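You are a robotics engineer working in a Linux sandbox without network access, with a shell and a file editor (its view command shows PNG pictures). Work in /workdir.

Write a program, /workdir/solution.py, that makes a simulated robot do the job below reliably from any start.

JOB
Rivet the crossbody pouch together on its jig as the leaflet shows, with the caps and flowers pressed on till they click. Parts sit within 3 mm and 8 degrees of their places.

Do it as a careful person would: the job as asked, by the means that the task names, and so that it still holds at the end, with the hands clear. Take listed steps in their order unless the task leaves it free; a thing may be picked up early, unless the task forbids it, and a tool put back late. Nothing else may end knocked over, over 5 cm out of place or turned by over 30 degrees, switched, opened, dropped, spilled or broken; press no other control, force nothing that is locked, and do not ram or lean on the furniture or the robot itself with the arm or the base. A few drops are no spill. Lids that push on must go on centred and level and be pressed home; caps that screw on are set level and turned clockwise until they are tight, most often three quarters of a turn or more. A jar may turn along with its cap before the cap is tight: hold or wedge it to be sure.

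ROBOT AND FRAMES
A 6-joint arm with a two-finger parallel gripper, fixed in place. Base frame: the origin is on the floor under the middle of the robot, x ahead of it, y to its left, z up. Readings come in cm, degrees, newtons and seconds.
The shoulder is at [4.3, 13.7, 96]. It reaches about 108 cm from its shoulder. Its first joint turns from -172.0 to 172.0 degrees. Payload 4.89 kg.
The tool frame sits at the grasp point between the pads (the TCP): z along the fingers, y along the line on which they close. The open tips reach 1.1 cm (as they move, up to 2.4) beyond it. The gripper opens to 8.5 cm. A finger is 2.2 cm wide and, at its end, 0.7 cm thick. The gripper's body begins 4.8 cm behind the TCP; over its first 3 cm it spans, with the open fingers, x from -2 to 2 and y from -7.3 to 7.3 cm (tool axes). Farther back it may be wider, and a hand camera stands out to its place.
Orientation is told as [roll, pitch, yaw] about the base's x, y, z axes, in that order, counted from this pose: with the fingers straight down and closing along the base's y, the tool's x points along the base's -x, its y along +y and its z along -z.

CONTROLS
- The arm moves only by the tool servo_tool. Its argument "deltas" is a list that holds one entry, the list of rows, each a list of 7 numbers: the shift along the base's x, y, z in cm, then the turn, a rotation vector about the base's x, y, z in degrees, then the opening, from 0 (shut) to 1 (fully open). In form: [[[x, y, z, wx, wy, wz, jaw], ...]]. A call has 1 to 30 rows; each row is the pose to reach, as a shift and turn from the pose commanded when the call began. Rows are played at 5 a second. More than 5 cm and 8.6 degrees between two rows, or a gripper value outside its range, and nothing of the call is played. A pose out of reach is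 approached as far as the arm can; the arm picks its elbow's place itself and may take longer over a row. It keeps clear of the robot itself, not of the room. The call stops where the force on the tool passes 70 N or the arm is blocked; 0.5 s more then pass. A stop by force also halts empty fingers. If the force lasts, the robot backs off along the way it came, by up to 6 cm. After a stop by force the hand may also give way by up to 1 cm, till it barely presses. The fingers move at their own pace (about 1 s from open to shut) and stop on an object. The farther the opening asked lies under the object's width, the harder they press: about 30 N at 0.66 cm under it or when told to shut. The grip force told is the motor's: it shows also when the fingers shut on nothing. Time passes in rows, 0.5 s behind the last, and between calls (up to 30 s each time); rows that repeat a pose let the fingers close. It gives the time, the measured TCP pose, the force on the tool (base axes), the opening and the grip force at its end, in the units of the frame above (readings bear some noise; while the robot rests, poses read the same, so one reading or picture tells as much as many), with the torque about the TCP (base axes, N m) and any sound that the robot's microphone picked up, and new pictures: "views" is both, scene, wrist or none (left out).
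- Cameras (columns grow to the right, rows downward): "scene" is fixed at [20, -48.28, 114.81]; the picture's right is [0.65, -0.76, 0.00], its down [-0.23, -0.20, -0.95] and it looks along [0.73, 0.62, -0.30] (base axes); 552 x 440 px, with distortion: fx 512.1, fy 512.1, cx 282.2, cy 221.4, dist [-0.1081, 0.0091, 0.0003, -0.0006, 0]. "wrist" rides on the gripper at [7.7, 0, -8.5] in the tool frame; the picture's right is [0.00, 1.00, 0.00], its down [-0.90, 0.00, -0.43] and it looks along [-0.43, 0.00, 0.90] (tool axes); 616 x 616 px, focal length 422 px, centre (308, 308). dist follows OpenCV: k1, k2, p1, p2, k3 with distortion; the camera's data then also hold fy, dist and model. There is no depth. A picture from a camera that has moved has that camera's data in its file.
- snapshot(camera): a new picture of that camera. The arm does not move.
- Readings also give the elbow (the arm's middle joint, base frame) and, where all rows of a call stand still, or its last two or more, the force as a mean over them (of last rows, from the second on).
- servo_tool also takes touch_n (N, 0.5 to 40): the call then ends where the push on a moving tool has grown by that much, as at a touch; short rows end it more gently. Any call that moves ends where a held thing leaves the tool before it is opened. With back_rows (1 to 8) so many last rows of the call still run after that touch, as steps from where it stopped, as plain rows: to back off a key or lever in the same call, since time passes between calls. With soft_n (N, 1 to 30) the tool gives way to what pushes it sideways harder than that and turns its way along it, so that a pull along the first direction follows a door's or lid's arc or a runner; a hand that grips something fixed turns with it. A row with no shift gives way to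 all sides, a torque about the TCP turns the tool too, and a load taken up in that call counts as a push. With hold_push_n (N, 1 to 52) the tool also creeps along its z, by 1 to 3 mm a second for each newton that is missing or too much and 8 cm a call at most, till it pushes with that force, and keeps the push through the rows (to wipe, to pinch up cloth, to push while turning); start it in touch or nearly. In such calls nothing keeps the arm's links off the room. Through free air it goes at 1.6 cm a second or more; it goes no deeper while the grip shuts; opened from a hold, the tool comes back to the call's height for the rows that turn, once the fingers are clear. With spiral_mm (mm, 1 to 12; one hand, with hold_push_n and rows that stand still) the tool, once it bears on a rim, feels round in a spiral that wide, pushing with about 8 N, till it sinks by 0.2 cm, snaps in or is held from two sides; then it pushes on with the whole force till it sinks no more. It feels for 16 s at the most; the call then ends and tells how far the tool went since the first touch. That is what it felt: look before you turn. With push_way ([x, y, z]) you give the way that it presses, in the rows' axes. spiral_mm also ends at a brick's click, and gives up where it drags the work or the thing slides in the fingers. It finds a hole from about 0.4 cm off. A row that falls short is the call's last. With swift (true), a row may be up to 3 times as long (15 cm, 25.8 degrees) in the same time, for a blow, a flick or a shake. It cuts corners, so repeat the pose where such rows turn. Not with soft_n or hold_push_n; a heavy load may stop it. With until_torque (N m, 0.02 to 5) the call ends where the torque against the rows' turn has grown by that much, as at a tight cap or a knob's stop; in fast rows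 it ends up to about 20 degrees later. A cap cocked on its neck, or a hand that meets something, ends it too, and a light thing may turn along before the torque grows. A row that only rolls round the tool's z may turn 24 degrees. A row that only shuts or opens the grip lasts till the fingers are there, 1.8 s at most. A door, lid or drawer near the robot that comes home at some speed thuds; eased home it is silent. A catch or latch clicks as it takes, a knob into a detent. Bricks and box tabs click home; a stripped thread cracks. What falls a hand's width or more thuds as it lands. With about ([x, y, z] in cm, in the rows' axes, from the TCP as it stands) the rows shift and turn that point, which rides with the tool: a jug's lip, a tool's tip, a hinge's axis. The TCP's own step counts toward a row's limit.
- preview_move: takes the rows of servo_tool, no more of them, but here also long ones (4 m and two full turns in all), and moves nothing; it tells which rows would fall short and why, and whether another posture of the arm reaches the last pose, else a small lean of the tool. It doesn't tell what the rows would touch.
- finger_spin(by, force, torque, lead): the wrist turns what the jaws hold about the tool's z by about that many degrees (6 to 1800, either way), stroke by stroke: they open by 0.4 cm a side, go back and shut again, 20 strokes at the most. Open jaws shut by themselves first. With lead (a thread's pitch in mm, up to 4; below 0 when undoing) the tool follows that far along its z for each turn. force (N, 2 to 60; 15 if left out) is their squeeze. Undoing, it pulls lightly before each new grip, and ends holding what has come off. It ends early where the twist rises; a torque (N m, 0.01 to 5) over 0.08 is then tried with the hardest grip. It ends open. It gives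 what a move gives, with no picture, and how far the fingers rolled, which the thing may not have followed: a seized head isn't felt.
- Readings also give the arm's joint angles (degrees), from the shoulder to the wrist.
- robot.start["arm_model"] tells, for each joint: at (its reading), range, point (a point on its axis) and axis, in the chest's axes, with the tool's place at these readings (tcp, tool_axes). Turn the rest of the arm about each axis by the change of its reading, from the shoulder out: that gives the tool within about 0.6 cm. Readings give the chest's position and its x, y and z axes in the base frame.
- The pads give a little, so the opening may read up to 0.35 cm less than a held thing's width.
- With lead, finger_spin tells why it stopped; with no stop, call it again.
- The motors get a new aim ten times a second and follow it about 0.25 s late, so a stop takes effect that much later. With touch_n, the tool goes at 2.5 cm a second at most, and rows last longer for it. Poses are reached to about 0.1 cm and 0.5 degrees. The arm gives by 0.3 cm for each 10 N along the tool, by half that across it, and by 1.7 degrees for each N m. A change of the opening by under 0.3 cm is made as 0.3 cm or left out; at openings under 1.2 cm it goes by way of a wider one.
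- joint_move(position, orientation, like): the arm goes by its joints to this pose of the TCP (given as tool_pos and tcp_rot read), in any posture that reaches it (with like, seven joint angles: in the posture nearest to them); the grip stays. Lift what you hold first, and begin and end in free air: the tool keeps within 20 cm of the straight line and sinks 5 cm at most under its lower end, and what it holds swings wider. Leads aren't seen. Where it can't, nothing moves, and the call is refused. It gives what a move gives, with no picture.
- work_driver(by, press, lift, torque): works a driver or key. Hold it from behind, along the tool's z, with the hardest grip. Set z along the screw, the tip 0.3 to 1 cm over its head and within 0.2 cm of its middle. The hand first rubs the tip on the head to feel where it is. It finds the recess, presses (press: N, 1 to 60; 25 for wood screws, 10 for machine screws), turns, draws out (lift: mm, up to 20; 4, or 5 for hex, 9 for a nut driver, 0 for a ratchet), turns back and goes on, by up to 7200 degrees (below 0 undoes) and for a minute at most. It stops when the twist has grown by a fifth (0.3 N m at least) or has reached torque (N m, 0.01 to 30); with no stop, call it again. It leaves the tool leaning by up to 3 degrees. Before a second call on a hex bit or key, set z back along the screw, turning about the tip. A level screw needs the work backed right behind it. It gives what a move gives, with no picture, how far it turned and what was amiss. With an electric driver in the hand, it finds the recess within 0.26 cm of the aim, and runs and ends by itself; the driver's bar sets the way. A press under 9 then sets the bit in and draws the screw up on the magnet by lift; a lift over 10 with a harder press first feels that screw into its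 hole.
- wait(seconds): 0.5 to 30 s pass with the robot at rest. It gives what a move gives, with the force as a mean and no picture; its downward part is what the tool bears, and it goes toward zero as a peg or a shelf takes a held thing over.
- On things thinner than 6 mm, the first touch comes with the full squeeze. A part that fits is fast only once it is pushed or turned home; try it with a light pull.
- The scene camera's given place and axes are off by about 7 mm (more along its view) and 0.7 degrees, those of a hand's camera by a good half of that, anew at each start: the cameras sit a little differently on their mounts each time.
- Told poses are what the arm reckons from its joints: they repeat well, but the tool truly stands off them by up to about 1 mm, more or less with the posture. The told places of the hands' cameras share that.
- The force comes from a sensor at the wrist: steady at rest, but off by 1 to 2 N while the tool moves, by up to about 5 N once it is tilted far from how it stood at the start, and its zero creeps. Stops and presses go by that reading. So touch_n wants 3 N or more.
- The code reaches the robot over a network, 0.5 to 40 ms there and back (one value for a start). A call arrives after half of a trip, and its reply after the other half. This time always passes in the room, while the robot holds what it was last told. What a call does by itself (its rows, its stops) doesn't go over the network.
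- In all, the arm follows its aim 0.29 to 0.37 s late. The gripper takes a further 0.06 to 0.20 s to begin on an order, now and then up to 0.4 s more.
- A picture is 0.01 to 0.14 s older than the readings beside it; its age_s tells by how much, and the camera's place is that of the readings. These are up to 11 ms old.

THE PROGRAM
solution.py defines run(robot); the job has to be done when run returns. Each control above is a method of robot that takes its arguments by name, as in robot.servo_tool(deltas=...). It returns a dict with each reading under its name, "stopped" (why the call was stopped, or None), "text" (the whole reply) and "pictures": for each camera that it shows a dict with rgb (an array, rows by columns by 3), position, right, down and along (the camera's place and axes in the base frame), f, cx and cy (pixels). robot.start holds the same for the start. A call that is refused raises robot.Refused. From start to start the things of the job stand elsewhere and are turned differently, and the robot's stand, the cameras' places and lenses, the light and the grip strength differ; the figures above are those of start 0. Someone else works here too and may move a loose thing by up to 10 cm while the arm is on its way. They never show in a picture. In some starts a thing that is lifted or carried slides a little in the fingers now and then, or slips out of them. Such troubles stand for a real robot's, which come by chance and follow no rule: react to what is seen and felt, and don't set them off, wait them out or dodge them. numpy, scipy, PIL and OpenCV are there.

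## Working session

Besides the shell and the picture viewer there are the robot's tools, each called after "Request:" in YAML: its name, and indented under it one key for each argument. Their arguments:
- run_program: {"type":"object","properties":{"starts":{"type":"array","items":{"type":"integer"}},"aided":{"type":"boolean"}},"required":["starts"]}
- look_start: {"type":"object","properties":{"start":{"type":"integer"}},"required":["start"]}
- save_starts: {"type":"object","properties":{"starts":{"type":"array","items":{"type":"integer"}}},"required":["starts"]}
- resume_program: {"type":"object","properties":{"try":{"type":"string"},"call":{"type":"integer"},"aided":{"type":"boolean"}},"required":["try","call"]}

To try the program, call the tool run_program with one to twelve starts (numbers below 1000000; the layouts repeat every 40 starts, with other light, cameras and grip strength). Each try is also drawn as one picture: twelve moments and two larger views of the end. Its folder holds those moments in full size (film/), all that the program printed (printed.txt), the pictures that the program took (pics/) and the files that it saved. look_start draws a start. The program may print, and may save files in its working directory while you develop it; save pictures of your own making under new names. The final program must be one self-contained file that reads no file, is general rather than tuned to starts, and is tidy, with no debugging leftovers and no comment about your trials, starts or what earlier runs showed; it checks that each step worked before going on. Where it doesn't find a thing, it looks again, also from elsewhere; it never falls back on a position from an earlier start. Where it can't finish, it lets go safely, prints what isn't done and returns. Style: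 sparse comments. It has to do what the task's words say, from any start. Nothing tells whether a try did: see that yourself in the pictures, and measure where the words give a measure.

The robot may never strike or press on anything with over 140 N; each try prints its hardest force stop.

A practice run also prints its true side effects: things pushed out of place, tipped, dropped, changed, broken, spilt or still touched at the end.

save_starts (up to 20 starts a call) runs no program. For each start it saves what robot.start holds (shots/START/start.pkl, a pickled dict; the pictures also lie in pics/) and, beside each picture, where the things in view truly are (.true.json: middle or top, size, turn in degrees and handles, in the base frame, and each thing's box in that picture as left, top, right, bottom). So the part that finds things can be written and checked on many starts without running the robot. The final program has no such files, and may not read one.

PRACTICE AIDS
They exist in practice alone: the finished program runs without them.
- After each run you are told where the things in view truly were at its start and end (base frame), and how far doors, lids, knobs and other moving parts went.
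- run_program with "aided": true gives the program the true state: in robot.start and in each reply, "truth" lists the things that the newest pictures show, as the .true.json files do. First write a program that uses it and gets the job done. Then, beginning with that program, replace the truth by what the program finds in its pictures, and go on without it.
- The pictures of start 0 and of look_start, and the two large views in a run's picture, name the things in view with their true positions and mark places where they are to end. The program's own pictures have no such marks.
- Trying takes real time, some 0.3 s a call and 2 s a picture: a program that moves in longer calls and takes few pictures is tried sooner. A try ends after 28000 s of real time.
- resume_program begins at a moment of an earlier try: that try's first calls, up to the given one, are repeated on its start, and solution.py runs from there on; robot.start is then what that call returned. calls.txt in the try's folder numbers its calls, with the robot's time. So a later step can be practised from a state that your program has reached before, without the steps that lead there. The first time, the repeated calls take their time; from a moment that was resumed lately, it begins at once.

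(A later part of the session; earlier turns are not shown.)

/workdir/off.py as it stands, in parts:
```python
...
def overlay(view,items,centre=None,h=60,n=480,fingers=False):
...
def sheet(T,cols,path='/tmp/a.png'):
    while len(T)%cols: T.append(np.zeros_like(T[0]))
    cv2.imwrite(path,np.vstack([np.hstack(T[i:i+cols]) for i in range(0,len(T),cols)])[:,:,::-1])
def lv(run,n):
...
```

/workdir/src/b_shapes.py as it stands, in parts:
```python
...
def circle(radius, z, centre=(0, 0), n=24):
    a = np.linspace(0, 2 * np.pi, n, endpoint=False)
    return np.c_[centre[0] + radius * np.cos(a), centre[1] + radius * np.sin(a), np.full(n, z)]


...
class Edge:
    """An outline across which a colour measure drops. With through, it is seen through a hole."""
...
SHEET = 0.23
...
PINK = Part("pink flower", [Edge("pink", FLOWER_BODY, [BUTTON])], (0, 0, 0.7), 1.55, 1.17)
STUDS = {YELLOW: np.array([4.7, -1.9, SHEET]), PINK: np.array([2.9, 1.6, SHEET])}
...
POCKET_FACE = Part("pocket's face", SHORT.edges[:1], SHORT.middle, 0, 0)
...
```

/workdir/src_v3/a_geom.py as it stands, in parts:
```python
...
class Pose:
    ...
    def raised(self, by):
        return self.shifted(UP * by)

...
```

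```bash
cd /workdir && cat src/f_look.py src/g_job.py
```

```text
LEAN = 18.0
CARRY = 2.3


class Step:
    """A part and its seat on the jig. Over the seat, it meets its mate at the height entry and comes
    to rest at the height rest. The mark is a part that shows where the seat truly is."""

    def __init__(self, name, part, seat, entry, rest=0.0, mark=None, mark_at=None):
        self.name, self.part, self.seat, self.entry, self.rest = name, part, seat, entry, rest
        self.mark, self.mark_at = mark, mark_at
        self.done = False


def leaflet(jig):
    posts = [jig * Pose(socket - UP * SOCKET_DEPTH) for socket in SOCKETS]
    tip = POST.height - SOCKET_DEPTH
    for n, post in enumerate(posts, 1):
        yield Step(f"post {n}", POST, post, SOCKET_DEPTH, 0.0, RING, post.raised(SOCKET_DEPTH))
    for layer, part in enumerate(PANELS):
        yield Step(part.name, part, jig.raised(layer * SHEET), tip - layer * SHEET)
    for name, socket, post, yaw in zip(("left tab", "right tab"), SOCKETS, posts, (90, -90)):
        yield Step(name, TAB, jig * Pose(socket + UP * 2 * SHEET, yaw=yaw), tip - 2 * SHEET, 0.05, POST_TIP, post)
    for n, (socket, post) in enumerate(zip(SOCKETS, posts), 1):
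        yield Step(f"cap {n}", CAP, jig * Pose(socket + UP * CAP_SEAT), tip - CAP_SEAT, 0.15, POST_TIP, post)
    pocket = jig.raised(2 * SHEET)
    for part, stud in STUDS.items():
        yield Step(part.name, part, pocket * Pose(stud), STUD_HEIGHT, 0.17, POCKET_FACE, pocket)


class Lookout:
    """Finds the jig, the trays and the loose parts with the wrist camera."""

    def __init__(self, robot):
        self.arm = Arm(robot)
        picture = robot.start["pictures"]["wrist"]
        self.told_mount = self.mount = self.arm.tool.inverse() * Pose(picture["position"], self.axes(picture))
        self.balance = np.ones(3)
        self.jig = None
        self.trays = {}
        self.loose = []
        self.steps = []

    @property
    def seated(self):
        return [(step.part, step.seat) for step in self.steps if step.done]

    @property
    def mat_level(self):
        return self.jig.t[2] - MAT_UNDER_JIG

    @staticmethod
    def axes(picture):
        return Rotation.from_matrix(np.c_[picture["right"], picture["down"], picture["along"]]).as_matrix()

    def view(self):
        arm = self.arm
        picture = arm.reply["pictures"].get("wrist") or arm.robot.snapshot(camera="wrist")["pictures"]["wrist"]
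        tool = Pose(arm.tool.t, self.axes(picture) @ self.told_mount.R.T)
        view = View(picture, tool, self.mount, arm.opening, self.balance)
        log_view(self, view)  #DEV
        return view

    def travel(self, *way, hang=0.3, step=4.0, **options):
        """Rises clear of the work, passes over the given poses and comes down at the last."""
        def clear(pose):
            tip = pose([[x, 0, tip_reach(1.3)] for x in (-PAD_HALF, PAD_HALF)])[:, 2].min()
            return pose.raised(max(0.0, self.jig.t[2] + CARRY + hang - tip))

        if not self.arm.move(*map(clear, (self.arm.aim, *way)), way[-1], step=step, **options):
            raise Trouble("the arm was stopped on its way")

    def look_at(self, point, height, yaw=0.0, lean=15.0, slope=30.0):
        """A view of a point from height above it, along a line that slopes this far from plumb."""
        R = leaning(yaw, lean)
        camera = point + turn([0, 0, yaw]) @ [-height * np.tan(np.radians(slope)), 0, height]
        self.travel(self.arm.drawn_in(Pose(camera - R @ self.mount.t, R), 0.8), opening=FULL_OPENING, look=True)
        return self.view()

    def locate_jig(self):
        arm = self.arm
        level = max(arm.tool.t[2], arm.base[2] + 8)
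        for ahead, left in ((62, 15), (62, -10), (62, 40), (48, 15), (48, -20), (48, 45), (62, 5), (62, 28)):
            arm.move(Pose([arm.base[0] + ahead, left, level], leaning(0, 12)), opening=FULL_OPENING, look=True)
            self.jig = find_jig(self.view())
            if self.jig and self.calibrate():
                self.steps = list(leaflet(self.jig))
                return
        raise Unfinished("the jig was not found")

    def calibrate(self):
        """Solves for the camera's mount and the jig's pose from the socket rings, seen from several sides."""
        sights = []
        for u, height, yaw, lean, slope in ((6.5, 17, 0, 12, 30), (5, 16, 65, 14, 33), (5, 16, -65, 14, 33),
                                            (6.5, 13, 0, 32, 48), (5, 14, 0, 0, 20)):
            view = self.look_at(self.jig([u, 0, 0]), height, yaw, lean, slope)
            if not sights:
                plate = view.project(self.jig(box(np.arange(2, 12), np.arange(-2.5, 3), (0,))))
                grey = np.array([np.median(view.sample(c, plate)) for c in cv2.split(view.rgb)])
                self.balance = grey.mean() / grey
                view = self.view()
            for pixel in find_rings(view, self.jig.t[2]):
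                gaps = [apart(self.jig(s), view.on_plane(pixel, self.jig.t[2])) for s in SOCKETS]
                if min(gaps) < 1.9:
                    sights.append((view, SOCKETS[np.argmin(gaps)], pixel))
        if len(sights) < 14:
            return False

        def solved(x):
            return self.told_mount * Pose(x[:3], turn(x[3:6])), Pose(x[6:9], yaw=x[9])

        def misses(x):
            mount, jig = solved(x)
            for view, _, _ in sights:
                view.camera = view.tool * mount
            gaps = [(view.on_plane(pixel, jig.t[2]) - jig(socket))[:2] for view, socket, pixel in sights]
            return np.r_[np.concatenate(gaps), 0.02 * x[:6]]

        result = least_squares(misses, np.r_[np.zeros(6), self.jig.t, self.jig.yaw], loss="soft_l1", f_scale=0.03)
        print("calib", len(sights), result.x, result.fun.std(), self.balance)  #DEV
        if np.median(np.abs(result.fun)) > 0.05:
            return False
        self.mount, self.jig = solved(result.x)
        return True

    def wanted(self, part):
        return any(step.part is part and not step.done for step in self.steps)

    def relief(self, things):
        solids = [tray(solid) for tray in self.trays.values() for solid in TRAY_SOLIDS]
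        return Relief(self.jig, solids + [pose(piece) for part, pose in things for piece in part.pieces])

    @property
    def things(self):
        return self.seated + [(f.part, f.pose) for f in self.loose]

    @property
    def panels(self):
        return [(part, pose) for part, pose in self.things if part in PANELS]

    def note(self, view):
        """Updates what lies loose from a view. Returns the odd spots in it."""
        relief = self.relief([(part, pose) for part, pose in self.seated if part in PANELS])

        def ground(spot):
            u, v, _ = self.jig.inverse()(spot)
            return float(np.sort(relief(spot + circle(0.7, 0, n=8)))[2]) if -16 < u < 21.5 and abs(v) < 58 else None

        def still_there(f):
            if f.examined or view.sample(view.free, view.project(f.pose(np.vstack(f.part.pieces)))).min() < 0.99:
                return True
            again = refit(view, f, 0.3)
            return seen_well(again) and apart(again.place, f.place) < 0.3

        self.loose = list(filter(still_there, self.loose))
        found, odd = find_parts(view.without(self.things), ground, self.mat_level)
        odd = [(family, spot) for family, spot in odd
               if not any(f.part in family and apart(f.place, spot) < (3 if family is PANELS else 0.8) for f in self.loose)]
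        self.loose += [f for f in found if self.wanted(f.part)
                       and not any(g.part is f.part and apart(f.place, g.place) < 1 for g in self.loose)]
        print("note", f"v{_n[0]}", [(f.part.name[:1] + f.part.name.split()[1][:2], *np.round(self.jig.inverse()(f.place)[:2], 1).tolist()) for f in found], "odd", [(fam[0].name, *np.round(self.jig.inverse()(s)[:2], 1).tolist()) for fam, s in odd])  #DEV
        return odd

    def survey(self, side):
        """Looks over the tray on one side of the jig and measures where it stands."""
        middle = self.trays[side].t if side in self.trays else self.jig([1, 29 * side, -1])
        for _ in range(3):
            view = self.look_at(middle, 22, slope=38)
            mats = [view.on_plane(p, self.mat_level) for p in view.blobs(view["green"] > 0.04, self.mat_level, 20, 1000)]
            mats = [spots for spots in mats if self.jig.inverse()(spots.mean(axis=0))[1] * side > 10]
            if not mats:
                break
            centre, size, angle = cv2.minAreaRect(np.float32(np.vstack(mats)[:, :2]))
            middle = np.array([*centre, self.mat_level])
            if np.abs(np.sort(size) - MAT_SIZE).max() < 0.6:
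                self.trays[side] = Pose(middle, yaw=wrap(angle + 90 * (size[0] > size[1]), 180)) * Pose((-0.08, 0, 0))
                break
            print("NOTRAY", size)  #DEV
            if side in self.trays:
                break
        return self.note(view)

    def examine(self, family, spot):
        """Looks at a spot from three sides, to tell what lies there and how."""
        big = family is PANELS
        self.loose = [f for f in self.loose if f.part not in family or apart(f.place, spot) > (3 if big else 1)]
        views = [self.look_at(spot, 20 if big else 12, yaw, LEAN, 40).without(self.things) for yaw in (0, 55, -55)]
        strays = find_strays(views, family, list(filter(self.wanted, family)), spot, self.relief(self.panels))
        for found in strays:
            found.examined = True
            self.loose = [f for f in self.loose if f.part is not found.part or apart(f.place, found.place) > 1] + [found]
        print("EXAMINED", f"v{_n[0]}", family[0].name, self.jig.inverse()(spot), [(found.part.name, self.jig.inverse()(found.pose.t), round(found.pose.slant), round(found.pose.yaw), round(float(found.worth), 2)) for found in strays])  #DEV

    def look_again(self, part, spot):
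        """After a mishap with a part, finds out what has changed round a spot."""
        before = list(self.loose)
        odd = self.note(self.look_at(np.r_[spot[:2], self.jig.t[2]], 24 if part in PANELS else 18, slope=36))
        moved = [(family_of(f.part), f.place) for f in self.loose if f not in before]
        tried = []
        for family, place in sorted(moved + odd, key=lambda pair: apart(pair[1], spot)):
            known = any(f.examined and f.part in family and apart(f.place, place) < max(f.part.radius, 1) for f in self.loose)
            known |= any(other is family and apart(place, there) < 1.5 for other, there in tried)
            if apart(place, spot) < 13 and not known and len(tried) < 4 and (family is not PANELS or part in PANELS):
                tried.append((family, place))
                self.examine(family, place)

    def find(self, part, near):
        """The loose part of a kind that is nearest to a point; looks farther afield while none is known."""
        home = 1 if part in (BACK, TALL) else -1
        places = [home, (7, 0), (-4, 13), (9, 18), (-4, 36), (9, 38), -home, (-4, -4), (9, -16), (-4, -18), (3, 48), home]
        dismissed = []
        while not any(f.part is part for f in self.loose):
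            if not places:
                raise Unfinished(f"no {part.name} could be found")
            place = places.pop(0)
            odd = self.survey(place) if place in (1, -1) else self.note(self.look_at(self.jig([place[0], place[1] * home, -1]), 20, slope=36))
            for family, spot in odd:
                if part in family and not any(f.part is part for f in self.loose) and all(apart(spot, s) > 1.5 for s in dismissed):
                    dismissed.append(spot)
                    self.examine(family, spot)
        return min((f for f in self.loose if f.part is part), key=lambda f: apart(f.place, near) - 100 * f.examined)


PROBES = np.vstack([np.zeros(3), circle(0.11, 0, n=6)[[3, 0, 2, 5, 4, 1]], circle(0.21, 0, n=10)[[5, 0, 6, 1, 4, 9, 7, 2, 3, 8]]])
AROUND = (0, 30, -30, 60, -60, 90, -90, 120, -120, 150, -150, 180)


class Grip:
    """How the pads take a part: their lowest corner stands low over its foot and back from the
    point. They open to gape and shut on width, or on as little as least."""

    def __init__(self, point, low, back, width, gape, headings=AROUND, least=None):
        self.point, self.low, self.back = np.array([*point, 0.0]), low, back
        self.width, self.gape, self.headings = width, gape, headings
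        self.least = least or width - 0.3

    def tool(self, pose, yaw, lean):
        R, side = leaning(yaw, lean), np.sign(lean)
        corner = self.point + UP * self.low - turn([0, 0, yaw]) @ [side * self.back, 0, 0]
        return pose * Pose(corner - R @ [side * PAD_HALF, 0, tip_reach(self.width)], R)

    def clearance(self, relief, tool):
        return relief.clearance(tool, self.gape, max(self.width, 1.3))


GRIPS = {POST: Grip((0, 0), 0.45, 0.5, 0.48, 2.0), CAP: Grip((0, 0), 0.13, 0.45, 1.18, 2.3),
         TAB: Grip((2.85, 0), 0.28, 0.45, 1.05, 1.45, (90, -90)),
         **{part: Grip((0, 0), 0.12, 0.95, 2.15, 3.8, (0, 60, -60, 120, -120, 180)) for part in STUDS},
         **{part: Grip(part.centre[:2], 0.33, 0.45, 1.58, 3.0) for part in PANELS}}
BY_RING = Grip((3.3, 0), 0.15, 0.45, 2.85, 3.7, (0, 180))
RIGHTING = Grip((0, 0), 0.11, 0.0, 1.18, 2.3)
FELT_SQUEEZE = 1.6
WAIST = 0.58


def grips_round(found, frame):
    """Grips that enclose a small part however it lies, with their headings and leans."""
    points = frame.inverse()(found.pose(np.vstack(found.part.pieces)))
    for lean, yaw in itertools.product((LEAN, 1, -LEAN, 8, -8, 30, -30), sorted(range(-180, 180, 15), key=lambda h: abs(wrap(h, 90)))):
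        along, across, _ = turn([0, 0, yaw]).T
        ends = points[[np.argmin(points @ across), np.argmax(points @ across)]]
        width, span = round(float((ends[1] - ends[0]) @ across), 1), abs((ends[1] - ends[0]) @ along) / 2
        for back, play in itertools.product((0.35, 0.7, 1.1, 1.5, 1.85), (1.0, 0.4)):
            pad = 0.11 + (back + span) * np.tan(np.radians(abs(lean)))
            if width < 3.4 and span + 0.2 < back < 2 * PAD_HALF - span - 0.2 and pad < ends[:, 2].min() + 0.1:
                yield Grip(ends.mean(axis=0)[:2], 0.11, back, width, width + play, least=0.3), yaw, lean


class Job(Lookout):
    def __init__(self, robot):
        super().__init__(robot)
        self.lead = np.array([-0.06, 0.0, 0.0])
        self.load = None
        self.unsure = False
        self.barred = []

    def can_pick(self, grip, pick, relief, slack):
        return (all(self.arm.reaches(pick.raised(up), slack) for up in (0, 3)) and grip.clearance(relief, pick) > 0.02
                and not any(np.linalg.norm(pick.t - p.t) < 0.4 and np.linalg.norm(turn_of(pick.R @ p.R.T)) < 9 for p in self.barred))

    def plan(self, found, seat):
        """The tool pose that takes a part so that it can go straight to its seat, leaning no more
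        than the reach needs, and the part's pose as it is taken."""
        part, grip, arm = found.part, GRIPS[found.part], self.arm
< truncated lines 285-350 >
....slant > 50 and part not in PANELS:
            foot = pose(UP * (0.18 if part is POST else 0.38) if part in (POST, CAP) else part.middle)
            frame = Pose([*foot[:2], pose(np.vstack(part.pieces))[:, 2].min()], yaw=heading(-pose.R[:, 2]))
            for yaw in ((0,) if pose.slant < 150 else AROUND) if part in (POST, CAP) else ():
                if abs(wrap(frame.yaw + yaw - self.jig.yaw)) < 100:
                    yield RIGHTING, frame * Pose(yaw=yaw), 180, -52, min(pose.slant, 97)
        else:
            frame = pose if part is TAB or part in PANELS else Pose(found.place - part.middle, yaw=pose.yaw)
            for lean, grip in itertools.product((LEAN, 8, 28, 38, 46), [GRIPS[part]] + [BY_RING] * (part is TAB)):
                for yaw in sorted(grip.headings, key=lambda h: abs(wrap(h + frame.yaw - self.jig.yaw))):
                    if lean <= LEAN or abs(wrap(yaw + frame.yaw - self.jig.yaw)) < 60:
                        yield grip, frame, yaw, lean, 0
        if part not in PANELS:
            yield from ((grip, frame, yaw, lean, 0) for grip, yaw, lean in grips_round(found, frame))

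    def rescue(self, found):
        part, relief = found.part, self.relief(self.things)
        for up, (grip, frame, yaw, lean, flip) in itertools.product((0.0, 0.15, 0.3), self.rescues(found)):
            pick = grip.tool(frame, yaw, lean).raised(up)
            if self.can_pick(grip, pick, relief, 0.1):
                put = self.parking(part, grip, pick.inverse() * frame, flip, found.pose.slant > 50)
                if put:
                    print("RESCUE", part.name, grip.width, up, yaw, lean, flip, "to", self.jig.inverse()(put.t))  #DEV
                    self.load = part, grip, pick.inverse() * frame
                    self.travel(pick.raised(3.0), opening=grip.gape)
                    self.pinch(part, grip, pick, frame)
                    self.park(put)
                    return
        raise Unfinished(f"a {part.name} lies where the fingers cannot take it")

    def parking(self, part, grip, held, flip=0, fallen=False):
        """The tool pose that sets a held part down on a free place in a tray."""
        relief, here = self.relief(self.things), (self.arm.tool * held).t
        corners = np.vstack(part.pieces)[:, :2]
        margin = 0.3 if part in PANELS else 1.5 if part is TAB else 2.5
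        footprint = box(*(np.linspace(a - margin, b + margin, 16) for a, b in zip(corners.min(0), corners.max(0))), (0,))
        facing = 90 - heading(held.inverse().R[:, 1])
        yaws = (0,) if part in PANELS else (-90, 90, 0, 180) if part is TAB else (
            (-60, 60, -90, 90) if fallen and not flip else [facing + yaw for yaw in AROUND])
        for yaw in yaws:
            options = []
            for tray in self.trays.values() or [self.jig * Pose((-2, -26, -MAT_UNDER_JIG))]:
                rest = tray * Pose(yaw=yaw) * Pose(-part.middle * [1, 1, 0])
                shifts = box(np.arange(-7, 6, 0.4), np.arange(-11, 11.1, 0.8), (0,))
                bumps = np.mean(np.abs(relief(rest(footprint) + (shifts @ tray.R.T)[:, None]) - self.mat_level), axis=1)
                costs = 2000 * bumps + 2 * shifts[:, 0] + np.linalg.norm(rest.t + shifts @ tray.R.T - here, axis=1)
                options.append((costs.min(), rest.shifted(tray.R @ shifts[np.argmin(costs)])))
            rest = min(options, key=lambda option: option[0])[1]
            put = rest.turned(turn(rest.R[:, 1] * flip), rest(UP * WAIST)) * held.inverse()
            put = put.raised(max(0.0, 0.08 - grip.clearance(relief, put)))
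            if self.arm.reaches(put, 0.1) and self.arm.reaches(put.raised(3), 0.1):
                return put
        return None

    def park(self, put):
        part, grip, held = self.load
        self.travel(put.raised(0.8), hang=grip.low + 0.4, step=2.5)
        self.arm.move(put.raised(0.03), step=0.25, touch_n=4)
        self.let_go()
        self.look_again(part, (put * held)(part.middle))

    def let_go(self):
        part, grip, _ = self.load
        self.arm.grip(max(3.45 * (part in STUDS), min(grip.width + 0.7, grip.gape)))
        self.arm.move(self.arm.aim.raised(2.5), step=0.8, look=True)

    def in_hand(self, view):
        """Fits the held part, which may have turned between the pads. Returns the fit and the part's pose."""
        part, grip, held = self.load
        expected, axes = view.tool * held, turn([0, 0, heading(view.tool.R[:, 1]) - 90])
        spread = (0.15, 0.1, 0.08, 1.0, 1.0, 2.0) if part in PANELS else (0.15, 0.04, 0.03, 0.5, 1.0, 1.0)
        options = []
        for yaw in sorted(range(-28, 29, 4), key=abs) if part in PANELS or part in STUDS else (0,):
            twist = Pose(grip.point, yaw=yaw) * Pose(-grip.point)
            if part in STUDS:
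                found = fit(view, part.squashed(view.opening / 2.95, yaw), expected, spread, 0.35, axes)
                options.append((found, found.pose * twist))
            else:
                found = fit(view, part, expected * twist, spread, 0.35, axes)
                options.append((found, found.pose))
            if found.share > 0.9:
                break
        return max(options, key=lambda option: option[0].share + option[0].snug)

    def carry(self, step):
        """Carries the held part over its seat. Returns its pose in the tool's frame and the seat, as seen there."""
        part, grip, held = self.load
        way = [(step.seat * held.inverse()).raised(step.entry + 0.7)]
        u, v, z = self.jig.inverse()(self.arm.aim.t)
        if part not in PANELS and abs(v) > 12:
            way.insert(0, Pose(self.jig([np.clip(u, -1, 9), 9 * np.sign(v), z]), way[0].R))
        self.travel(*way, hang=grip.low, step=2.5, look=True)
        view = self.view()
        found, pose = self.in_hand(view)
        log_fit("hand", found, view.tool * held); print("  twist", wrap(pose.yaw - (view.tool * held).yaw), found.snug)  #DEV
        if max(found.shares[:2]) < 0.5:
            raise Trouble(f"the {part.name} is not held as it should be")
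        self.load = part, grip, view.tool.inverse() * pose
        goal = step.seat * self.load[2].inverse()
        slid = np.linalg.norm(pose(grip.point) - (view.tool * held)(grip.point)) > 0.25 or pose.slant > 4
        turned = np.linalg.norm(turn_of(goal.R @ way[-1].R.T)) > 5
        if slid and part not in PANELS or turned and not (
                self.arm.reaches(goal, 0.1) and self.relief(self.seated).clearance(goal.raised(step.rest), grip.width) > -0.05):
            raise Trouble(f"the {part.name} has slid in the fingers")
        return self.load[2], self.true_seat(view.without([(found.part, found.pose)]), step)

    def true_seat(self, view, step):
        if step.mark:
            spread = (0.15, 0.15, 0.01, 0.02, 0.02, 1 if step.mark is POCKET_FACE else 0.02)
            found = fit(view, step.mark, step.mark_at, spread, 0.25)
            log_fit("mark", found, step.mark_at)  #DEV
            seat = found.pose * step.mark_at.inverse() * step.seat
            if found.share > 0.6 and found.counts[0] > 10 and apart(seat.t, step.seat.t) < 0.3:
                return seat
        return step.seat

    def lower(self, step, held, seat):
        """Lowers the held part onto its seat, feeling about while something is in its way."""
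        arm, part = self.arm, step.part
        depth, blocked_at = max(step.entry - 0.45, step.rest), 0.0
        for offset in PROBES:
            goal = (seat * held.inverse()).shifted(offset + self.lead * (part is POST))
            start = goal.raised(step.entry + 0.2)
            arm.move(start, step=0.4)
            arm.settle(start, held(part.holes), 0.07 if part in PANELS else 0.045)
            miss = arm.tool.t - goal.t  #DEV
            arm.move(arm.aim.raised(depth - step.entry - 0.25), step=0.15)
            print("  probe", offset, miss, arm.tool.t - goal.t, turn_of(arm.tool.R @ goal.R.T), arm.force)  #DEV
            height = arm.tool.t[2] - goal.t[2]
            if part in STUDS or height < max(depth + 0.12, blocked_at - 0.17):
                if depth > step.rest:
                    arm.move(arm.aim.raised(step.rest - depth + 0.05), step=0.2, touch_n=7)
                    print("  laid", arm.tool.t - goal.t, turn_of(arm.tool.R @ goal.R.T), arm.force)  #DEV
                if part is POST and not self.unsure:
                    self.lead = self.lead + 0.3 * offset
                return
            blocked_at = max(blocked_at, height)
        arm.move(start, step=0.4)
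        raise Trouble(f"the {step.name} will not go in")

    def push(self, limit):
        """Pushes down, harder by degrees, until a click is heard or the force passes limit."""
        arm = self.arm
        start, clicks = arm.aim, arm.clicks
        way = turn([0, 0, arm.bearing(start)]) @ [-0.08, 0, -1]  # the arm gives outward under the load
        for depth in (1.1, 1.5, 1.9, 2.4):
            if arm.clicks > clicks or arm.force[2] > limit:
                break
            arm.move(start.shifted(way * depth), step=0.2)
            print("  push", depth, arm.tool.t - start.t, arm.force)  #DEV
        arm.move(start, step=0.4)
        return arm.clicks > clicks

    def press(self, part, pose):
        """Presses a part home with the shut fingertips."""
        arm, top = self.arm, pose([0, 0, part.height])
        for lean in range(0, 40, 6):
            R = leaning(self.jig.yaw, lean)
            goal = Pose(top - R @ [PAD_HALF * (lean > 0), 0, tip_reach(0)], R)
            if arm.reaches(goal.raised(1.0)):
                break
        self.travel(goal.raised(1.0), opening=0.0)
        arm.settle(goal.raised(1.0), np.zeros((1, 3)), 0.08)
        arm.move(goal, step=0.3)
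        print("  tips", lean, arm.tool.t - goal.t, arm.force)  #DEV
        clicked = self.push(27)
        arm.move(arm.aim.raised(2.0), step=0.8)
        return clicked

    def sitting(self, view, part, seat):
        """The pose of a part that is seen to sit on its seat, or None."""
        spread = {POST: (0.2, 0.2, 0.02, 8, 8, 0.1), CAP: (0.2, 0.2, 0.05, 3, 3, 0.1)}.get(part, (0.2, 0.2, 0.1, 2, 2, 4))
        found = fit(view, part, seat, spread, 0.3)
        log_fit("after", found, seat)  #DEV
        off = found.pose.t - seat.t
        sits = (seen_well(found) and np.hypot(*off[:2]) < 0.25 and abs(off[2]) < 0.18
                and found.pose.slant < (1.3 if part in PANELS else 6.5) and abs(wrap(found.pose.yaw - seat.yaw)) < 5.5)
        if not sits: print("BAD", f"v{_n[0]}", part.name, off, found.pose.slant, wrap(found.pose.yaw - seat.yaw), found.shares[:2])  #DEV
        return found.pose if sits else None

    def confirm(self, part, seat, view):
        return self.sitting(view, part, seat) or self.sitting(self.look_at(seat(part.middle), 18 if part in PANELS else 11, slope=40), part, seat)

    def audit(self):
        """Makes sure that the posts and tabs that nothing holds yet are still in place."""
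        done = [step.part for step in self.steps if step.done]
        open_steps = [s for s in self.steps if s.done and (s.part is POST and BACK not in done or s.part is TAB and done.count(CAP) < 2)]
        self.unsure = False
        if open_steps:
            view = self.look_at(np.mean([s.seat.t for s in open_steps], axis=0), 15, slope=36)
            for step in open_steps:
                if not self.confirm(step.part, step.seat, view):
                    step.done = False
                    self.look_again(step.part, step.seat.t)

    def attempt(self, step):
        part = step.part
        found = self.find(part, step.seat.t)
        under = found.place + 0.7 * (found.pose(np.vstack(part.pieces)) - found.place)
        relief = self.relief([(f.part, f.pose) for f in self.loose if f is not found and f.part in PANELS])
        if not found.examined and np.abs(relief(under) - self.mat_level).max() > 0.05:
            self.examine(family_of(part), found.place)
            return
        self.loose.remove(found)
        if not self.take(found, step.seat):
            return
        held, seat = self.carry(step)
        self.lower(step, held, seat)
        snaps = part is CAP or part in STUDS
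        step.done = part is CAP and self.push(17)
        self.let_go()
        pose = step.done or self.confirm(part, seat.raised(step.rest * snaps), self.view())
        step.done = bool(step.done or pose and (not snaps or self.press(part, pose)))
        if not step.done:
            self.unsure = True
            self.look_again(part, seat(part.middle))

    def recover(self):
        """Sets down what the fingers hold, or looks for what they have lost."""
        self.unsure = True
        if self.load:
            part, grip, held = self.load
            put = self.arm.held_width and self.parking(part, grip, held)
            if put:
                self.park(put)
            else:
                spot = (self.arm.tool * held)(part.middle)
                self.release()
                self.look_again(part, spot)

    def release(self):
        """Sets a held part down where it is, and lifts the hand clear."""
        if self.arm.held_width:
            self.arm.held_width = None
            self.arm.move(self.arm.aim.raised(-6.0), step=0.4, touch_n=4)
            self.arm.grip(self.load[1].gape)
        self.arm.move(self.arm.aim.raised(3.0), step=1.0)

    def work(self):
        self.locate_jig()
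        attempts, trouble = collections.Counter(), False
        while not all(step.done for step in self.steps):
            step = next(step for step in self.steps if not step.done)
            attempts[step] += 1
            if attempts[step] > 16:
                raise Unfinished(f"the {step.name} would not go into its place")
            if not trouble: log_state(self)  #DEV
            try:
                if trouble:
                    self.recover()
                trouble, self.load = False, None
                if self.unsure and not any(self.over_jig(f) for f in self.loose):
                    self.audit()
                else:
                    self.attempt(step)
                    self.unsure |= step.done and step in (self.steps[5], self.steps[10])
            except Trouble as reason:
                print("TROUBLE", step.name, reason, f"v{_n[0]}", self.jig.inverse()(self.arm.tool.t), self.arm.opening)  #DEV
                trouble = True
        self.look_at(self.jig([8, 0, 0]), 17)


def run(robot):
    job = Job(robot) if 'RESUME' not in globals() else resume_job(robot)
    try:
        job.work()
    except Exception as reason:
        import traceback; print("NO", traceback.format_exc()[-700:]) if not isinstance(reason, Unfinished) else 0  #DEV
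        left = [step.name for step in job.steps if not step.done] if job.steps else ["the whole job"]
        print(f"Not done: {', '.join(left) or 'the last look'} ({reason}).")
        with contextlib.suppress(robot.Refused):
            job.release()
    else:
        print("Done: the pouch is riveted together.")
```

```bash
cd /workdir && sed -n 48,135p src/g_job.py
```

```text
        super().__init__(robot)
        self.lead = np.array([-0.06, 0.0, 0.0])
        self.load = None
        self.unsure = False
        self.barred = []

    def can_pick(self, grip, pick, relief, slack):
        return (all(self.arm.reaches(pick.raised(up), slack) for up in (0, 3)) and grip.clearance(relief, pick) > 0.02
                and not any(np.linalg.norm(pick.t - p.t) < 0.4 and np.linalg.norm(turn_of(pick.R @ p.R.T)) < 9 for p in self.barred))

    def plan(self, found, seat):
        """The tool pose that takes a part so that it can go straight to its seat, leaning no more
        than the reach needs, and the part's pose as it is taken."""
        part, grip, arm = found.part, GRIPS[found.part], self.arm
        if found.pose.slant > (12 if part in PANELS else 3.5):
            return None
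        poses = [found.pose]
        if part in (POST, CAP, *STUDS):
            nearest = seat.yaw + (wrap(found.pose.yaw - seat.yaw, 60) if part in STUDS else 0)
            poses = [Pose(found.pose.t, yaw=nearest + yaw) for yaw in grip.headings]
        yaws = (0, 12, 24, -12, -24, 45, -45) if part in PANELS else (0,)
        relief = self.relief(self.things)
        for slack, lean, yaw in itertools.product((0.9, 0.4, 0.1), np.arange(LEAN, 48, 2.0), yaws):
            place = grip.tool(seat, self.jig.yaw - seat.yaw + yaw, lean)
            for pose in poses if arm.reaches(place.raised(3), slack) and arm.reaches(place, slack) else ():
                pick = pose * seat.inverse() * place
                if self.can_pick(grip, pick, relief, slack):
                    print("plan", part.name, slack, lean, yaw, round(pose.yaw), round(grip.clearance(relief, pick), 2))  #DEV
                    return pick, pose
        return None

    def pinch(self, part, grip, pick, pose):
        """Comes down from above, shuts the fingers and lifts. The part's pose in the tool's frame is kept."""
        arm = self.arm
        self.load = part, grip, pick.inverse() * pose
        arm.move(pick.raised(1.0), pick, step=0.5, touch_n=6)
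        if arm.tool.t[2] > pick.t[2] + 0.15:
            self.barred.append(pick)
            raise Trouble("something is in the fingers' way")
        arm.grip(FELT_SQUEEZE * (part in STUDS and grip.width > 2))
        held = arm.tool.inverse() * pose
        held.t[1] -= held(grip.point)[1]
        self.load = part, grip, held
        print("grip", part.name, arm.opening, arm.reply["grasp_force"], arm.tool.t - pick.t, arm.force, arm.reply["joint angles"][3])  #DEV
        if not grip.least < arm.opening < grip.width + 0.3:
            arm.grip(grip.gape)
            raise Trouble(f"the fingers missed the {part.name}")
        arm.held_width = arm.opening
        arm.move(arm.aim.raised(1.6), step=0.6)
        if part in PANELS and pose.slant > 1.5:
            lifted = arm.aim.raised(min(0.25 * pose.slant, 4))
            arm.move(lifted, lifted.turned(turn([0, 0, pose.yaw]) @ pose.R.T, (lifted * held)(grip.point)), step=1.0)

    def take(self, found, seat):
        """Picks up a part so that it can be seated. Where that can't be done, moves it to a better place."""
        part, grip = found.part, GRIPS[found.part]
        plan = self.plan(found, seat)
        if not plan or part is BACK and self.over_jig(found):
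            self.rescue(found)
            return False
        self.load = part, grip, plan[0].inverse() * plan[1]
        self.travel(plan[0].raised(3.0), opening=grip.gape, look=True)
        close = refit(self.view().without(self.things), found, 0.5)
        log_fit("close", close, found.pose)  #DEV
        plan = seen_well(close) and self.plan(close, seat)
        if not plan:
            raise Trouble(f"the {part.name} is not where it was")
        if np.linalg.norm(turn_of(plan[0].R @ self.arm.aim.R.T)) > 8 or apart(plan[0].t, self.arm.aim.t) > 0.5:
            self.arm.move(plan[0].raised(3.0))
        self.pinch(part, grip, *plan)
        return True

    def over_jig(self, found):
        return found.part in PANELS and abs(self.jig.inverse()(found.place)[1]) < 11.5

    def rescues(self, found):
        """Ways to take a part that lies awkwardly: grip, its frame, tool heading and lean, and the
        turn that stands it up."""
        part, pose = found.part, found.pose
        if pose.slant > 50 and part not in PANELS:
            foot = pose(UP * (0.18 if part is POST else 0.38) if part in (POST, CAP) else part.middle)
            frame = Pose([*foot[:2], pose(np.vstack(part.pieces))[:, 2].min()], yaw=heading(-pose.R[:, 2]))
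            for yaw in ((0,) if pose.slant < 150 else AROUND) if part in (POST, CAP) else ():
                if abs(wrap(frame.yaw + yaw - self.jig.yaw)) < 100:
                    yield RIGHTING, frame * Pose(yaw=yaw), 180, -52, min(pose.slant, 97)
        else:
            frame = pose if part is TAB or part in PANELS else Pose(found.place - part.middle, yaw=pose.yaw)
            for lean, grip in itertools.product((LEAN, 8, 28, 38, 46), [GRIPS[part]] + [BY_RING] * (part is TAB)):
```

```bash
cd /workdir && grep -n "pink flower" runs/026_start50/log.txt | head -5; awk '/== step 17/{f=1} f' runs/026_start50/log.txt | head -90; cat off.py; ls runs/026_start50 | head -30
```

```text
207:plan pink flower 0.9 18.0 0 -2 0.05
208:close v61 pink flower [ 96.07 -10.36  75.45] d [-0.08 -0.05 -0.  ] [ 0.    0.   -0.24] [0.99] [185]
209:plan pink flower 0.9 18.0 0 -2 0.05
210:grip pink flower 2.15 16.8 [-0.02  0.02  0.05] [0.11 0.1  1.15] 56.7
211:hand v62 pink flower [88.18  7.96 78.22] d [-0.   -0.05 -0.02] [-0.1   0.76 -0.08] [0.84] [122]
== step 17 call 197 t 412.3
plan yellow flower 0.9 18.0 0 -3 0.12
close v57 yellow flower [ 95.82 -16.37  75.45] d [-0.08 -0.04  0.  ] [0.   0.   0.75] [0.98] [185]
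plan yellow flower 0.9 18.0 0 -2 0.12
grip yellow flower 2.15 16.4 [-0.01  0.05  0.02] [ 0.33  0.11 -0.01] 54.2
hand v58 yellow flower [90.01  4.51 78.2 ] d [ 0.08 -0.04 -0.01] [0.13 0.79 1.78] [0.77] [123]
  twist -2.217343873526346 0.633749265197293
mark v58 pocket's face [85.4  6.4 76.8] d [ 0.14 -0.07  0.01] [ 0.    0.   -0.19] [0.96] [378]
  probe [0. 0. 0.] [-0.02  0.03  0.71] [-0.02  0.02  0.32] [-0.07 -0.11  0.12] [-0.5 -0.5  3.1]
after v59 yellow flower [90.14  4.51 77.14] d [ 0.05  0.02 -0.06] [0.01 0.59 5.05] [0.98] [183]
  tips 0 [ 0.02 -0.04  0.08] [0.3 0.  2.4]
   ! 437.5 ['heard: snap'] [-0.8 -0.1 18. ]
  push 1.1 [ 0.01 -0.03 -0.1 ] [-0.8 -0.1 18. ]
== step 18 call 211 t 440.4
note v60 [('pfl', 10.9, -16.8)] odd []
plan pink flower 0.9 18.0 0 -2 0.05
close v61 pink flower [ 96.07 -10.36  75.45] d [-0.08 -0.05 -0.  ] [ 0.    0.   -0.24] [0.99] [185]
plan pink flower 0.9 18.0 0 -2 0.05
grip pink flower 2.15 16.8 [-0.02  0.02  0.05] [0.11 0.1  1.15] 56.7
hand v62 pink flower [88.18  7.96 78.22] d [-0.   -0.05 -0.02] [-0.1   0.76 -0.08] [0.84] [122]
  twist -0.07857397926758836 0.6661928903910848
mark v62 pocket's face [85.47  6.4  76.8 ] d [ 0.21 -0.07  0.  ] [ 0.   -0.   -0.17] [0.95] [338]
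  probe [0. 0. 0.] [ 0.03 -0.01  0.69] [ 0.05 -0.02  0.44] [-0.19 -0.14 -0.06] [-0.8  0.   4.9]
after v63 pink flower [88.38  7.99 77.2 ] d [0. 0. 0.] [0. 0. 0.] [0.] [187]
BAD v63 pink flower [0. 0. 0.] 0.0033683170908885974 0.0 [0.]
after v64 pink flower [88.38  7.99 77.2 ] d [0. 0. 0.] [0. 0. 0.] [0.] [199]
BAD v64 pink flower [0. 0. 0.] 0.0033683170908885974 0.0 [0.]
note v65 [('pfl', -4.7, 2.2)] odd [('back panel', 2.4, -7.6), ('back panel', 3.3, 0.3), ('back panel', 3.3, 0.3), ('back panel', 3.4, 0.3)]
EXAMINED v68 pink flower [-4.68  2.2  -0.68] [('pink flower', array([-4.68,  2.19, -1.45]), 0, -4, 2.26)]
== step 18 call 226 t 478.2
== step 18 call 226 t 478.2
plan pink flower 0.9 18.0 0 -4 0.05
close v69 pink flower [80.59  8.65 74.89] d [-0.  0. -0.] [0.   0.   0.07] [0.95] [184]
plan pink flower 0.9 18.0 0 -4 0.05
grip pink flower 2.15 16.6 [ 0.   -0.02  0.08] [-0.09 -0.14  1.27] 93.1
hand v70 pink flower [88.21  8.   78.19] d [ 0.07 -0.03 -0.01] [-0.17  0.3   0.38] [0.77] [123]
  twist 0.38047592210236303 0.582563210321394
mark v70 pocket's face [85.49  6.33 76.8 ] d [ 0.23 -0.12  0.  ] [ 0.   -0.   -0.05] [0.96] [341]
  probe [0. 0. 0.] [ 0.04 -0.02  0.7 ] [ 0.07 -0.03  0.36] [-0.08 -0.1   0.05] [-0.3  0.2  3.5]
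after v71 pink flower [88.29  8.1  77.23] d [-0.11  0.15  0.03] [ 1.27 -1.11 -0.07] [0.07] [189]
BAD v71 pink flower [-0.1   0.17  0.03] 1.6930919287209345 -0.0848961460282851 [0.07]
after v72 pink flower [88.23  8.02 77.25] d [-0.18  0.07  0.05] [ 1.95 -1.25  2.89] [0.07] [205]
BAD v72 pink flower [-0.16  0.09  0.05] 2.3242921482999583 2.864895668432581 [0.07]
note v73 [] odd [('back panel', 3.3, 0.2), ('back panel', 3.3, 0.3), ('back panel', 3.4, 0.1), ('pink flower', 3.4, 1.3)]
EXAMINED v76 pink flower [3.41 1.33 1.19] [('pink flower', array([3.18, 1.45, 1.14]), 29, 1, 1.73)]
== step 18 call 240 t 510.7
== step 18 call 240 t 510.7
RESCUE pink flower 2.15 0.0 0 18.0 0 to [ -4.24 -17.44   1.85]
grip pink flower 1.87 7.8 [ 0.05 -0.04 -0.01] [-0.05  0.05  0.38] 76.3
   ! 526.1 ['stopped in row 5: the force on the tool changed by as much as was asked; the commanded pose now lies on the ro'] [0.6 0.2 0.6]
note v77 [('pfl', -3.7, -17.4)] odd []
EXAMINED v80 pink flower [ -3.72 -17.4   -0.18] []
== step 18 call 252 t 540.2
note v81 [('pfl', -3.7, -17.4)] odd []
plan pink flower 0.9 18.0 0 -16 0.12
close v82 pink flower [ 81.51 -10.94  75.45] d [-0.05 -0.04 -0.  ] [0.   0.   0.34] [0.97] [185]
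plan pink flower 0.9 18.0 0 -16 0.12
grip pink flower 2.18 14.7 [ 0.01 -0.01  0.03] [-0.21  0.4   0.21] 90.7
hand v83 pink flower [88.18  8.02 78.23] d [ 0.04 -0.04 -0.02] [-0.22  0.78  0.14] [0.76] [127]
  twist 0.13482479708051187 0.5601797369152164
mark v83 pocket's face [85.46  6.36 76.79] d [ 0.19 -0.11 -0.  ] [ 0.   -0.   -0.09] [0.96] [341]
  probe [0. 0. 0.] [-0.01  0.03  0.67] [0.02 0.01 0.37] [ 0.25 -0.02 -0.12] [-0.9 -0.2  4.9]
after v84 pink flower [88.56  8.   77.29] d [0.2  0.05 0.1 ] [0.05 0.11 0.25] [0.92] [182]
  tips 0 [ 0.01 -0.    0.13] [-0.7  0.3  3.3]
  push 1.1 [ 0.04 -0.03  0.06] [-1.5  0.3 21.1]
  push 1.5 [ 0.12 -0.05  0.08] [-2.6  0.5 28.3]
note v85 [('pfl', 3.6, 1.5)] odd [('back panel', 3.3, 0.1), ('back panel', 3.3, 0.3), ('back panel', 3.4, -0.1)]
EXAMINED v88 pink flower [3.56 1.53 1.39] [('pink flower', array([3.19, 1.52, 1.1 ]), 0, 0, 2.14)]
== step 18 call 272 t 587.5
== step 18 call 272 t 587.5
plan pink flower 0.9 18.0 0 0 0.18
close v89 pink flower [88.48  7.98 77.43] d [ 0.01  0.01 -0.  ] [ 0.    0.   -0.12] [0.94] [185]
plan pink flower 0.9 18.0 0 0 0.18
grip pink flower 2.15 14.5 [0.01 0.01 0.05] [-0.06 -0.04  0.43] 76.3
hand v90 pink flower [88.12  8.05 78.23] d [-0.   -0.03 -0.02] [0.07 0.75 0.4 ] [0.7] [125]
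  twist 0.4018958980587115 0.5701713089982414
mark v90 pocket's face [85.45  6.35 76.79] d [ 0.18 -0.1   0.  ] [ 0.   -0.01  0.05] [0.95] [341]
  probe [0. 0. 0.] [-0.01  0.02  0.74] [-0.    0.    0.38] [-0.03 -0.05 -0.22] [-0.2 -0.2  4.5]
after v91 pink flower [88.5   7.97 77.29] d [0.16 0.01 0.09] [ 0.01  0.11 -0.75] [0.93] [183]
  tips 0 [ 0.04 -0.02  0.16] [-0.3  0.2  3.4]
  push 1.1 [ 0.08 -0.02  0.12] [-1.5  0.2 21.3]
  push 1.5 [ 0.1  -0.03  0.11] [-0.5  0.  28.1]
note v92 [('pfl', 3.5, 1.6)] odd [('back panel', 3.3, 0.2), ('back panel', 3.3, 0.3), ('back panel', 3.4, 0.1)]
EXAMINED v95 pink flower [3.47 1.56 1.39] [('pink flower', array([3.09, 1.52, 1.14]), 0, -1, 2.14)]
== step 18 call 291 t 629.3
== step 18 call 291 t 629.3
plan pink flower 0.9 18.0 0 -1 0.3
close v96 pink flower [88.35  7.98 77.47] d [-0.02  0.   -0.  ] [ 0.    0.   -0.11] [0.95] [184]
plan pink flower 0.9 18.0 0 -1 0.3
grip pink flower 2.18 15.4 [-0.01  0.03 -0.01] [ 0.07 -0.01  0.34] 76.8
import pickle,glob,sys
OFFLINE=True
src=''.join(open(f).read() for f in sorted(glob.glob('/workdir/src/**.py')))
exec(src+open('/workdir/dev_tail.py').read())
np.set_printoptions(precision=3,suppress=True,linewidth=170)
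def load(p): return pickle.load(open(p,'rb'))
def axes_of(pc):
    u,_,v=np.linalg.svd(np.c_[pc['right'],pc['down'],pc['along']]); return u@v
M0=np.c_[[0,1,0],[-.9028,0,-.4305],[-.4305,0,.9028]]; u,_,v=np.linalg.svd(M0); M0=u@v
def tool_of(pc): return Pose(pc['tool_pos'],axes_of(pc)@M0.T)
def mount_of(x): return Pose(np.array([7.7,0,-8.5])+x[:3],M0@turn(x[3:6]))
def overlay(view,items,centre=None,h=60,n=480,fingers=False):
    uv=view.middle if centre is None else view.project(centre); k=n/(2*h)
    M=np.array([[-k,0,n/2+k*uv[0]],[0,-k,n/2+k*uv[1]]])
    im=cv2.warpAffine(np.uint8(np.clip(view.picture['rgb'],0,255)),M,(n,n),flags=cv2.INTER_CUBIC)
    for edges,pose in items:
        for e in edges:
            P,N=outline(view,pose,e)
            for q in view.project(pose(P))@M[:,:2].T+M[:,2]: cv2.circle(im,(int(q[0]*8),int(q[1]*8)),5,(255,0,255) if e.measure!='magenta' else (0,255,255),-1,cv2.LINE_AA,3)
    if fingers:
        for p in finger_shapes(view.opening):
            q=hull_of(view,view.tool,p)[1]@M[:,:2].T+M[:,2]; cv2.polylines(im,[np.int32(q*8)],True,(0,255,0),1,cv2.LINE_AA,3)
    return im
def sheet(T,cols,path='/tmp/a.png'):
    while len(T)%cols: T.append(np.zeros_like(T[0]))
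    cv2.imwrite(path,np.vstack([np.hstack(T[i:i+cols]) for i in range(0,len(T),cols)])[:,:,::-1])
def lv(run,n):
    d=load(glob.glob(f'/workdir/runs/{run}*/v{n:03d}.pkl'.replace('/*/','/'))[0] if glob.glob(f'/workdir/runs/{run}*/v{n:03d}.pkl'.replace('/*/','/')) else glob.glob(f'/workdir/runs/{run}*/**/v{n:03d}.pkl',recursive=True)[0])
    pic=dict(d['pic']); pic['rgb']=cv2.imdecode(d['png'],cv2.IMREAD_UNCHANGED)
    v=View(pic,Pose(*d['tool']),Pose(*d['mount']),d['opening'],d['balance'])
    j=Job.__new__(Job); j.jig=d['jig'] and Pose(*d['jig']); P={p.name:p for p in (POST,CAP,TAB,YELLOW,PINK,BACK,TALL,SHORT)}
    j.loose=[]; j.barred=[]; j.trays={}; j.mount=Pose(*d['mount']); j.steps=list(leaflet(j.jig)) if j.jig else []
    for s_ in j.steps[:len(d['seated'])]: s_.done=True
    if 'state' in d: j.__dict__.update(_rich(d['state']))
    v.job=j
    return v
def whole(v,items=(),n=616): return overlay(v,items,None,308,n)
calls.txt
film
film.png
log.txt
pics
printed.txt
solution.py
state006.pkl
state016.pkl
state026.pkl
state035.pkl
state048.pkl
state057.pkl
state066.pkl
state067.pkl
state079.pkl
state089.pkl
state099.pkl
state110.pkl
state121.pkl
state122.pkl
state134.pkl
state148.pkl
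state160.pkl
state174.pkl
state185.pkl
state197.pkl
state211.pkl
state226.pkl
state240.pkl
```

```bash
cd /workdir && cat > t1.py <<'EOF'
from off import *
T=[]
for n in (58,59,62,63,64,70,71,83,84):
    v=lv('026_start50',n); j=v.job.jig
    st=j.raised(2*SHEET)
    T.append(overlay(v,[(POCKET_FACE.edges,st),([Edge('x',[circle(0.25,SHEET+0.5,STUDS[PINK][:2])])],st)],st(STUDS[PINK]),120,500))
sheet(T,3)
EOF
python t1.py; grep -h "mark.*pocket" runs/026_*/log.txt | awk '{print}' | cut -c1-110 | head -40
```

```text
mark v58 pocket's face [85.4  6.4 76.8] d [ 0.14 -0.07  0.01] [ 0.    0.   -0.19] [0.96] [378]
mark v62 pocket's face [85.47  6.4  76.8 ] d [ 0.21 -0.07  0.  ] [ 0.   -0.   -0.17] [0.95] [338]
mark v70 pocket's face [85.49  6.33 76.8 ] d [ 0.23 -0.12  0.  ] [ 0.   -0.   -0.05] [0.96] [341]
mark v83 pocket's face [85.46  6.36 76.79] d [ 0.19 -0.11 -0.  ] [ 0.   -0.   -0.09] [0.96] [341]
mark v90 pocket's face [85.45  6.35 76.79] d [ 0.18 -0.1   0.  ] [ 0.   -0.01  0.05] [0.95] [341]
mark v97 pocket's face [85.44  6.36 76.8 ] d [ 0.18 -0.11  0.  ] [ 0.    0.   -0.08] [0.95] [340]
mark v104 pocket's face [85.4   6.38 76.79] d [ 0.13 -0.08 -0.  ] [ 0.   -0.   -0.05] [0.95] [343]
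mark v111 pocket's face [85.38  6.38 76.79] d [ 0.11 -0.08  0.  ] [ 0.    0.   -0.07] [0.95] [341]
mark v118 pocket's face [85.35  6.38 76.8 ] d [ 0.08 -0.08  0.  ] [ 0.    0.   -0.03] [0.94] [346]
mark v58 pocket's face [75.47 11.46 76.94] d [ 0.13 -0.05  0.  ] [-0.   -0.01  0.01] [0.96] [377]
mark v61 pocket's face [75.54 11.45 76.94] d [ 0.19 -0.06  0.  ] [ 0.   -0.   -0.07] [0.95] [350]
mark v63 pocket's face [75.48 16.44 77.  ] d [ 0.12 -0.01  0.01] [0.   0.01 0.13] [0.96] [365]
mark v66 pocket's face [75.58 16.46 76.99] d [0.22 0.01 0.01] [-0.   -0.    0.11] [0.96] [324]
mark v58 pocket's face [80.35 16.52 76.86] d [0.09 0.05 0.  ] [-0.   -0.    0.19] [0.96] [380]
mark v61 pocket's face [80.46 16.51 76.86] d [0.21 0.04 0.  ] [-0.    0.    0.23] [0.96] [334]
mark v61 pocket's face [85.4  21.47 76.84] d [0.11 0.06 0.  ] [-0.   -0.01  0.2 ] [0.96] [368]
mark v64 pocket's face [85.54 21.44 76.84] d [0.25 0.03 0.  ] [-0.   -0.    0.04] [0.95] [343]
mark v69 pocket's face [85.48 11.47 76.83] d [ 0.18 -0.02  0.01] [0.  0.  0.1] [0.97] [380]
mark v72 pocket's face [85.51 11.46 76.83] d [ 0.21 -0.03  0.01] [-0.    0.    0.15] [0.96] [335]
mark v58 pocket's face [85.47 21.54 76.9 ] d [ 0.14 -0.02  0.  ] [ 0.   -0.   -0.35] [0.96] [380]
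mark v62 pocket's face [85.52 21.41 76.9 ] d [ 0.2  -0.13  0.  ] [ 0.   -0.   -0.01] [0.96] [346]
mark v64 pocket's face [80.45 21.47 76.87] d [0.14 0.01 0.01] [ 0.   -0.   -0.08] [0.96] [360]
mark v67 pocket's face [80.54 21.39 76.87] d [ 0.24 -0.06  0.01] [ 0.   -0.    0.13] [0.95] [333]
```

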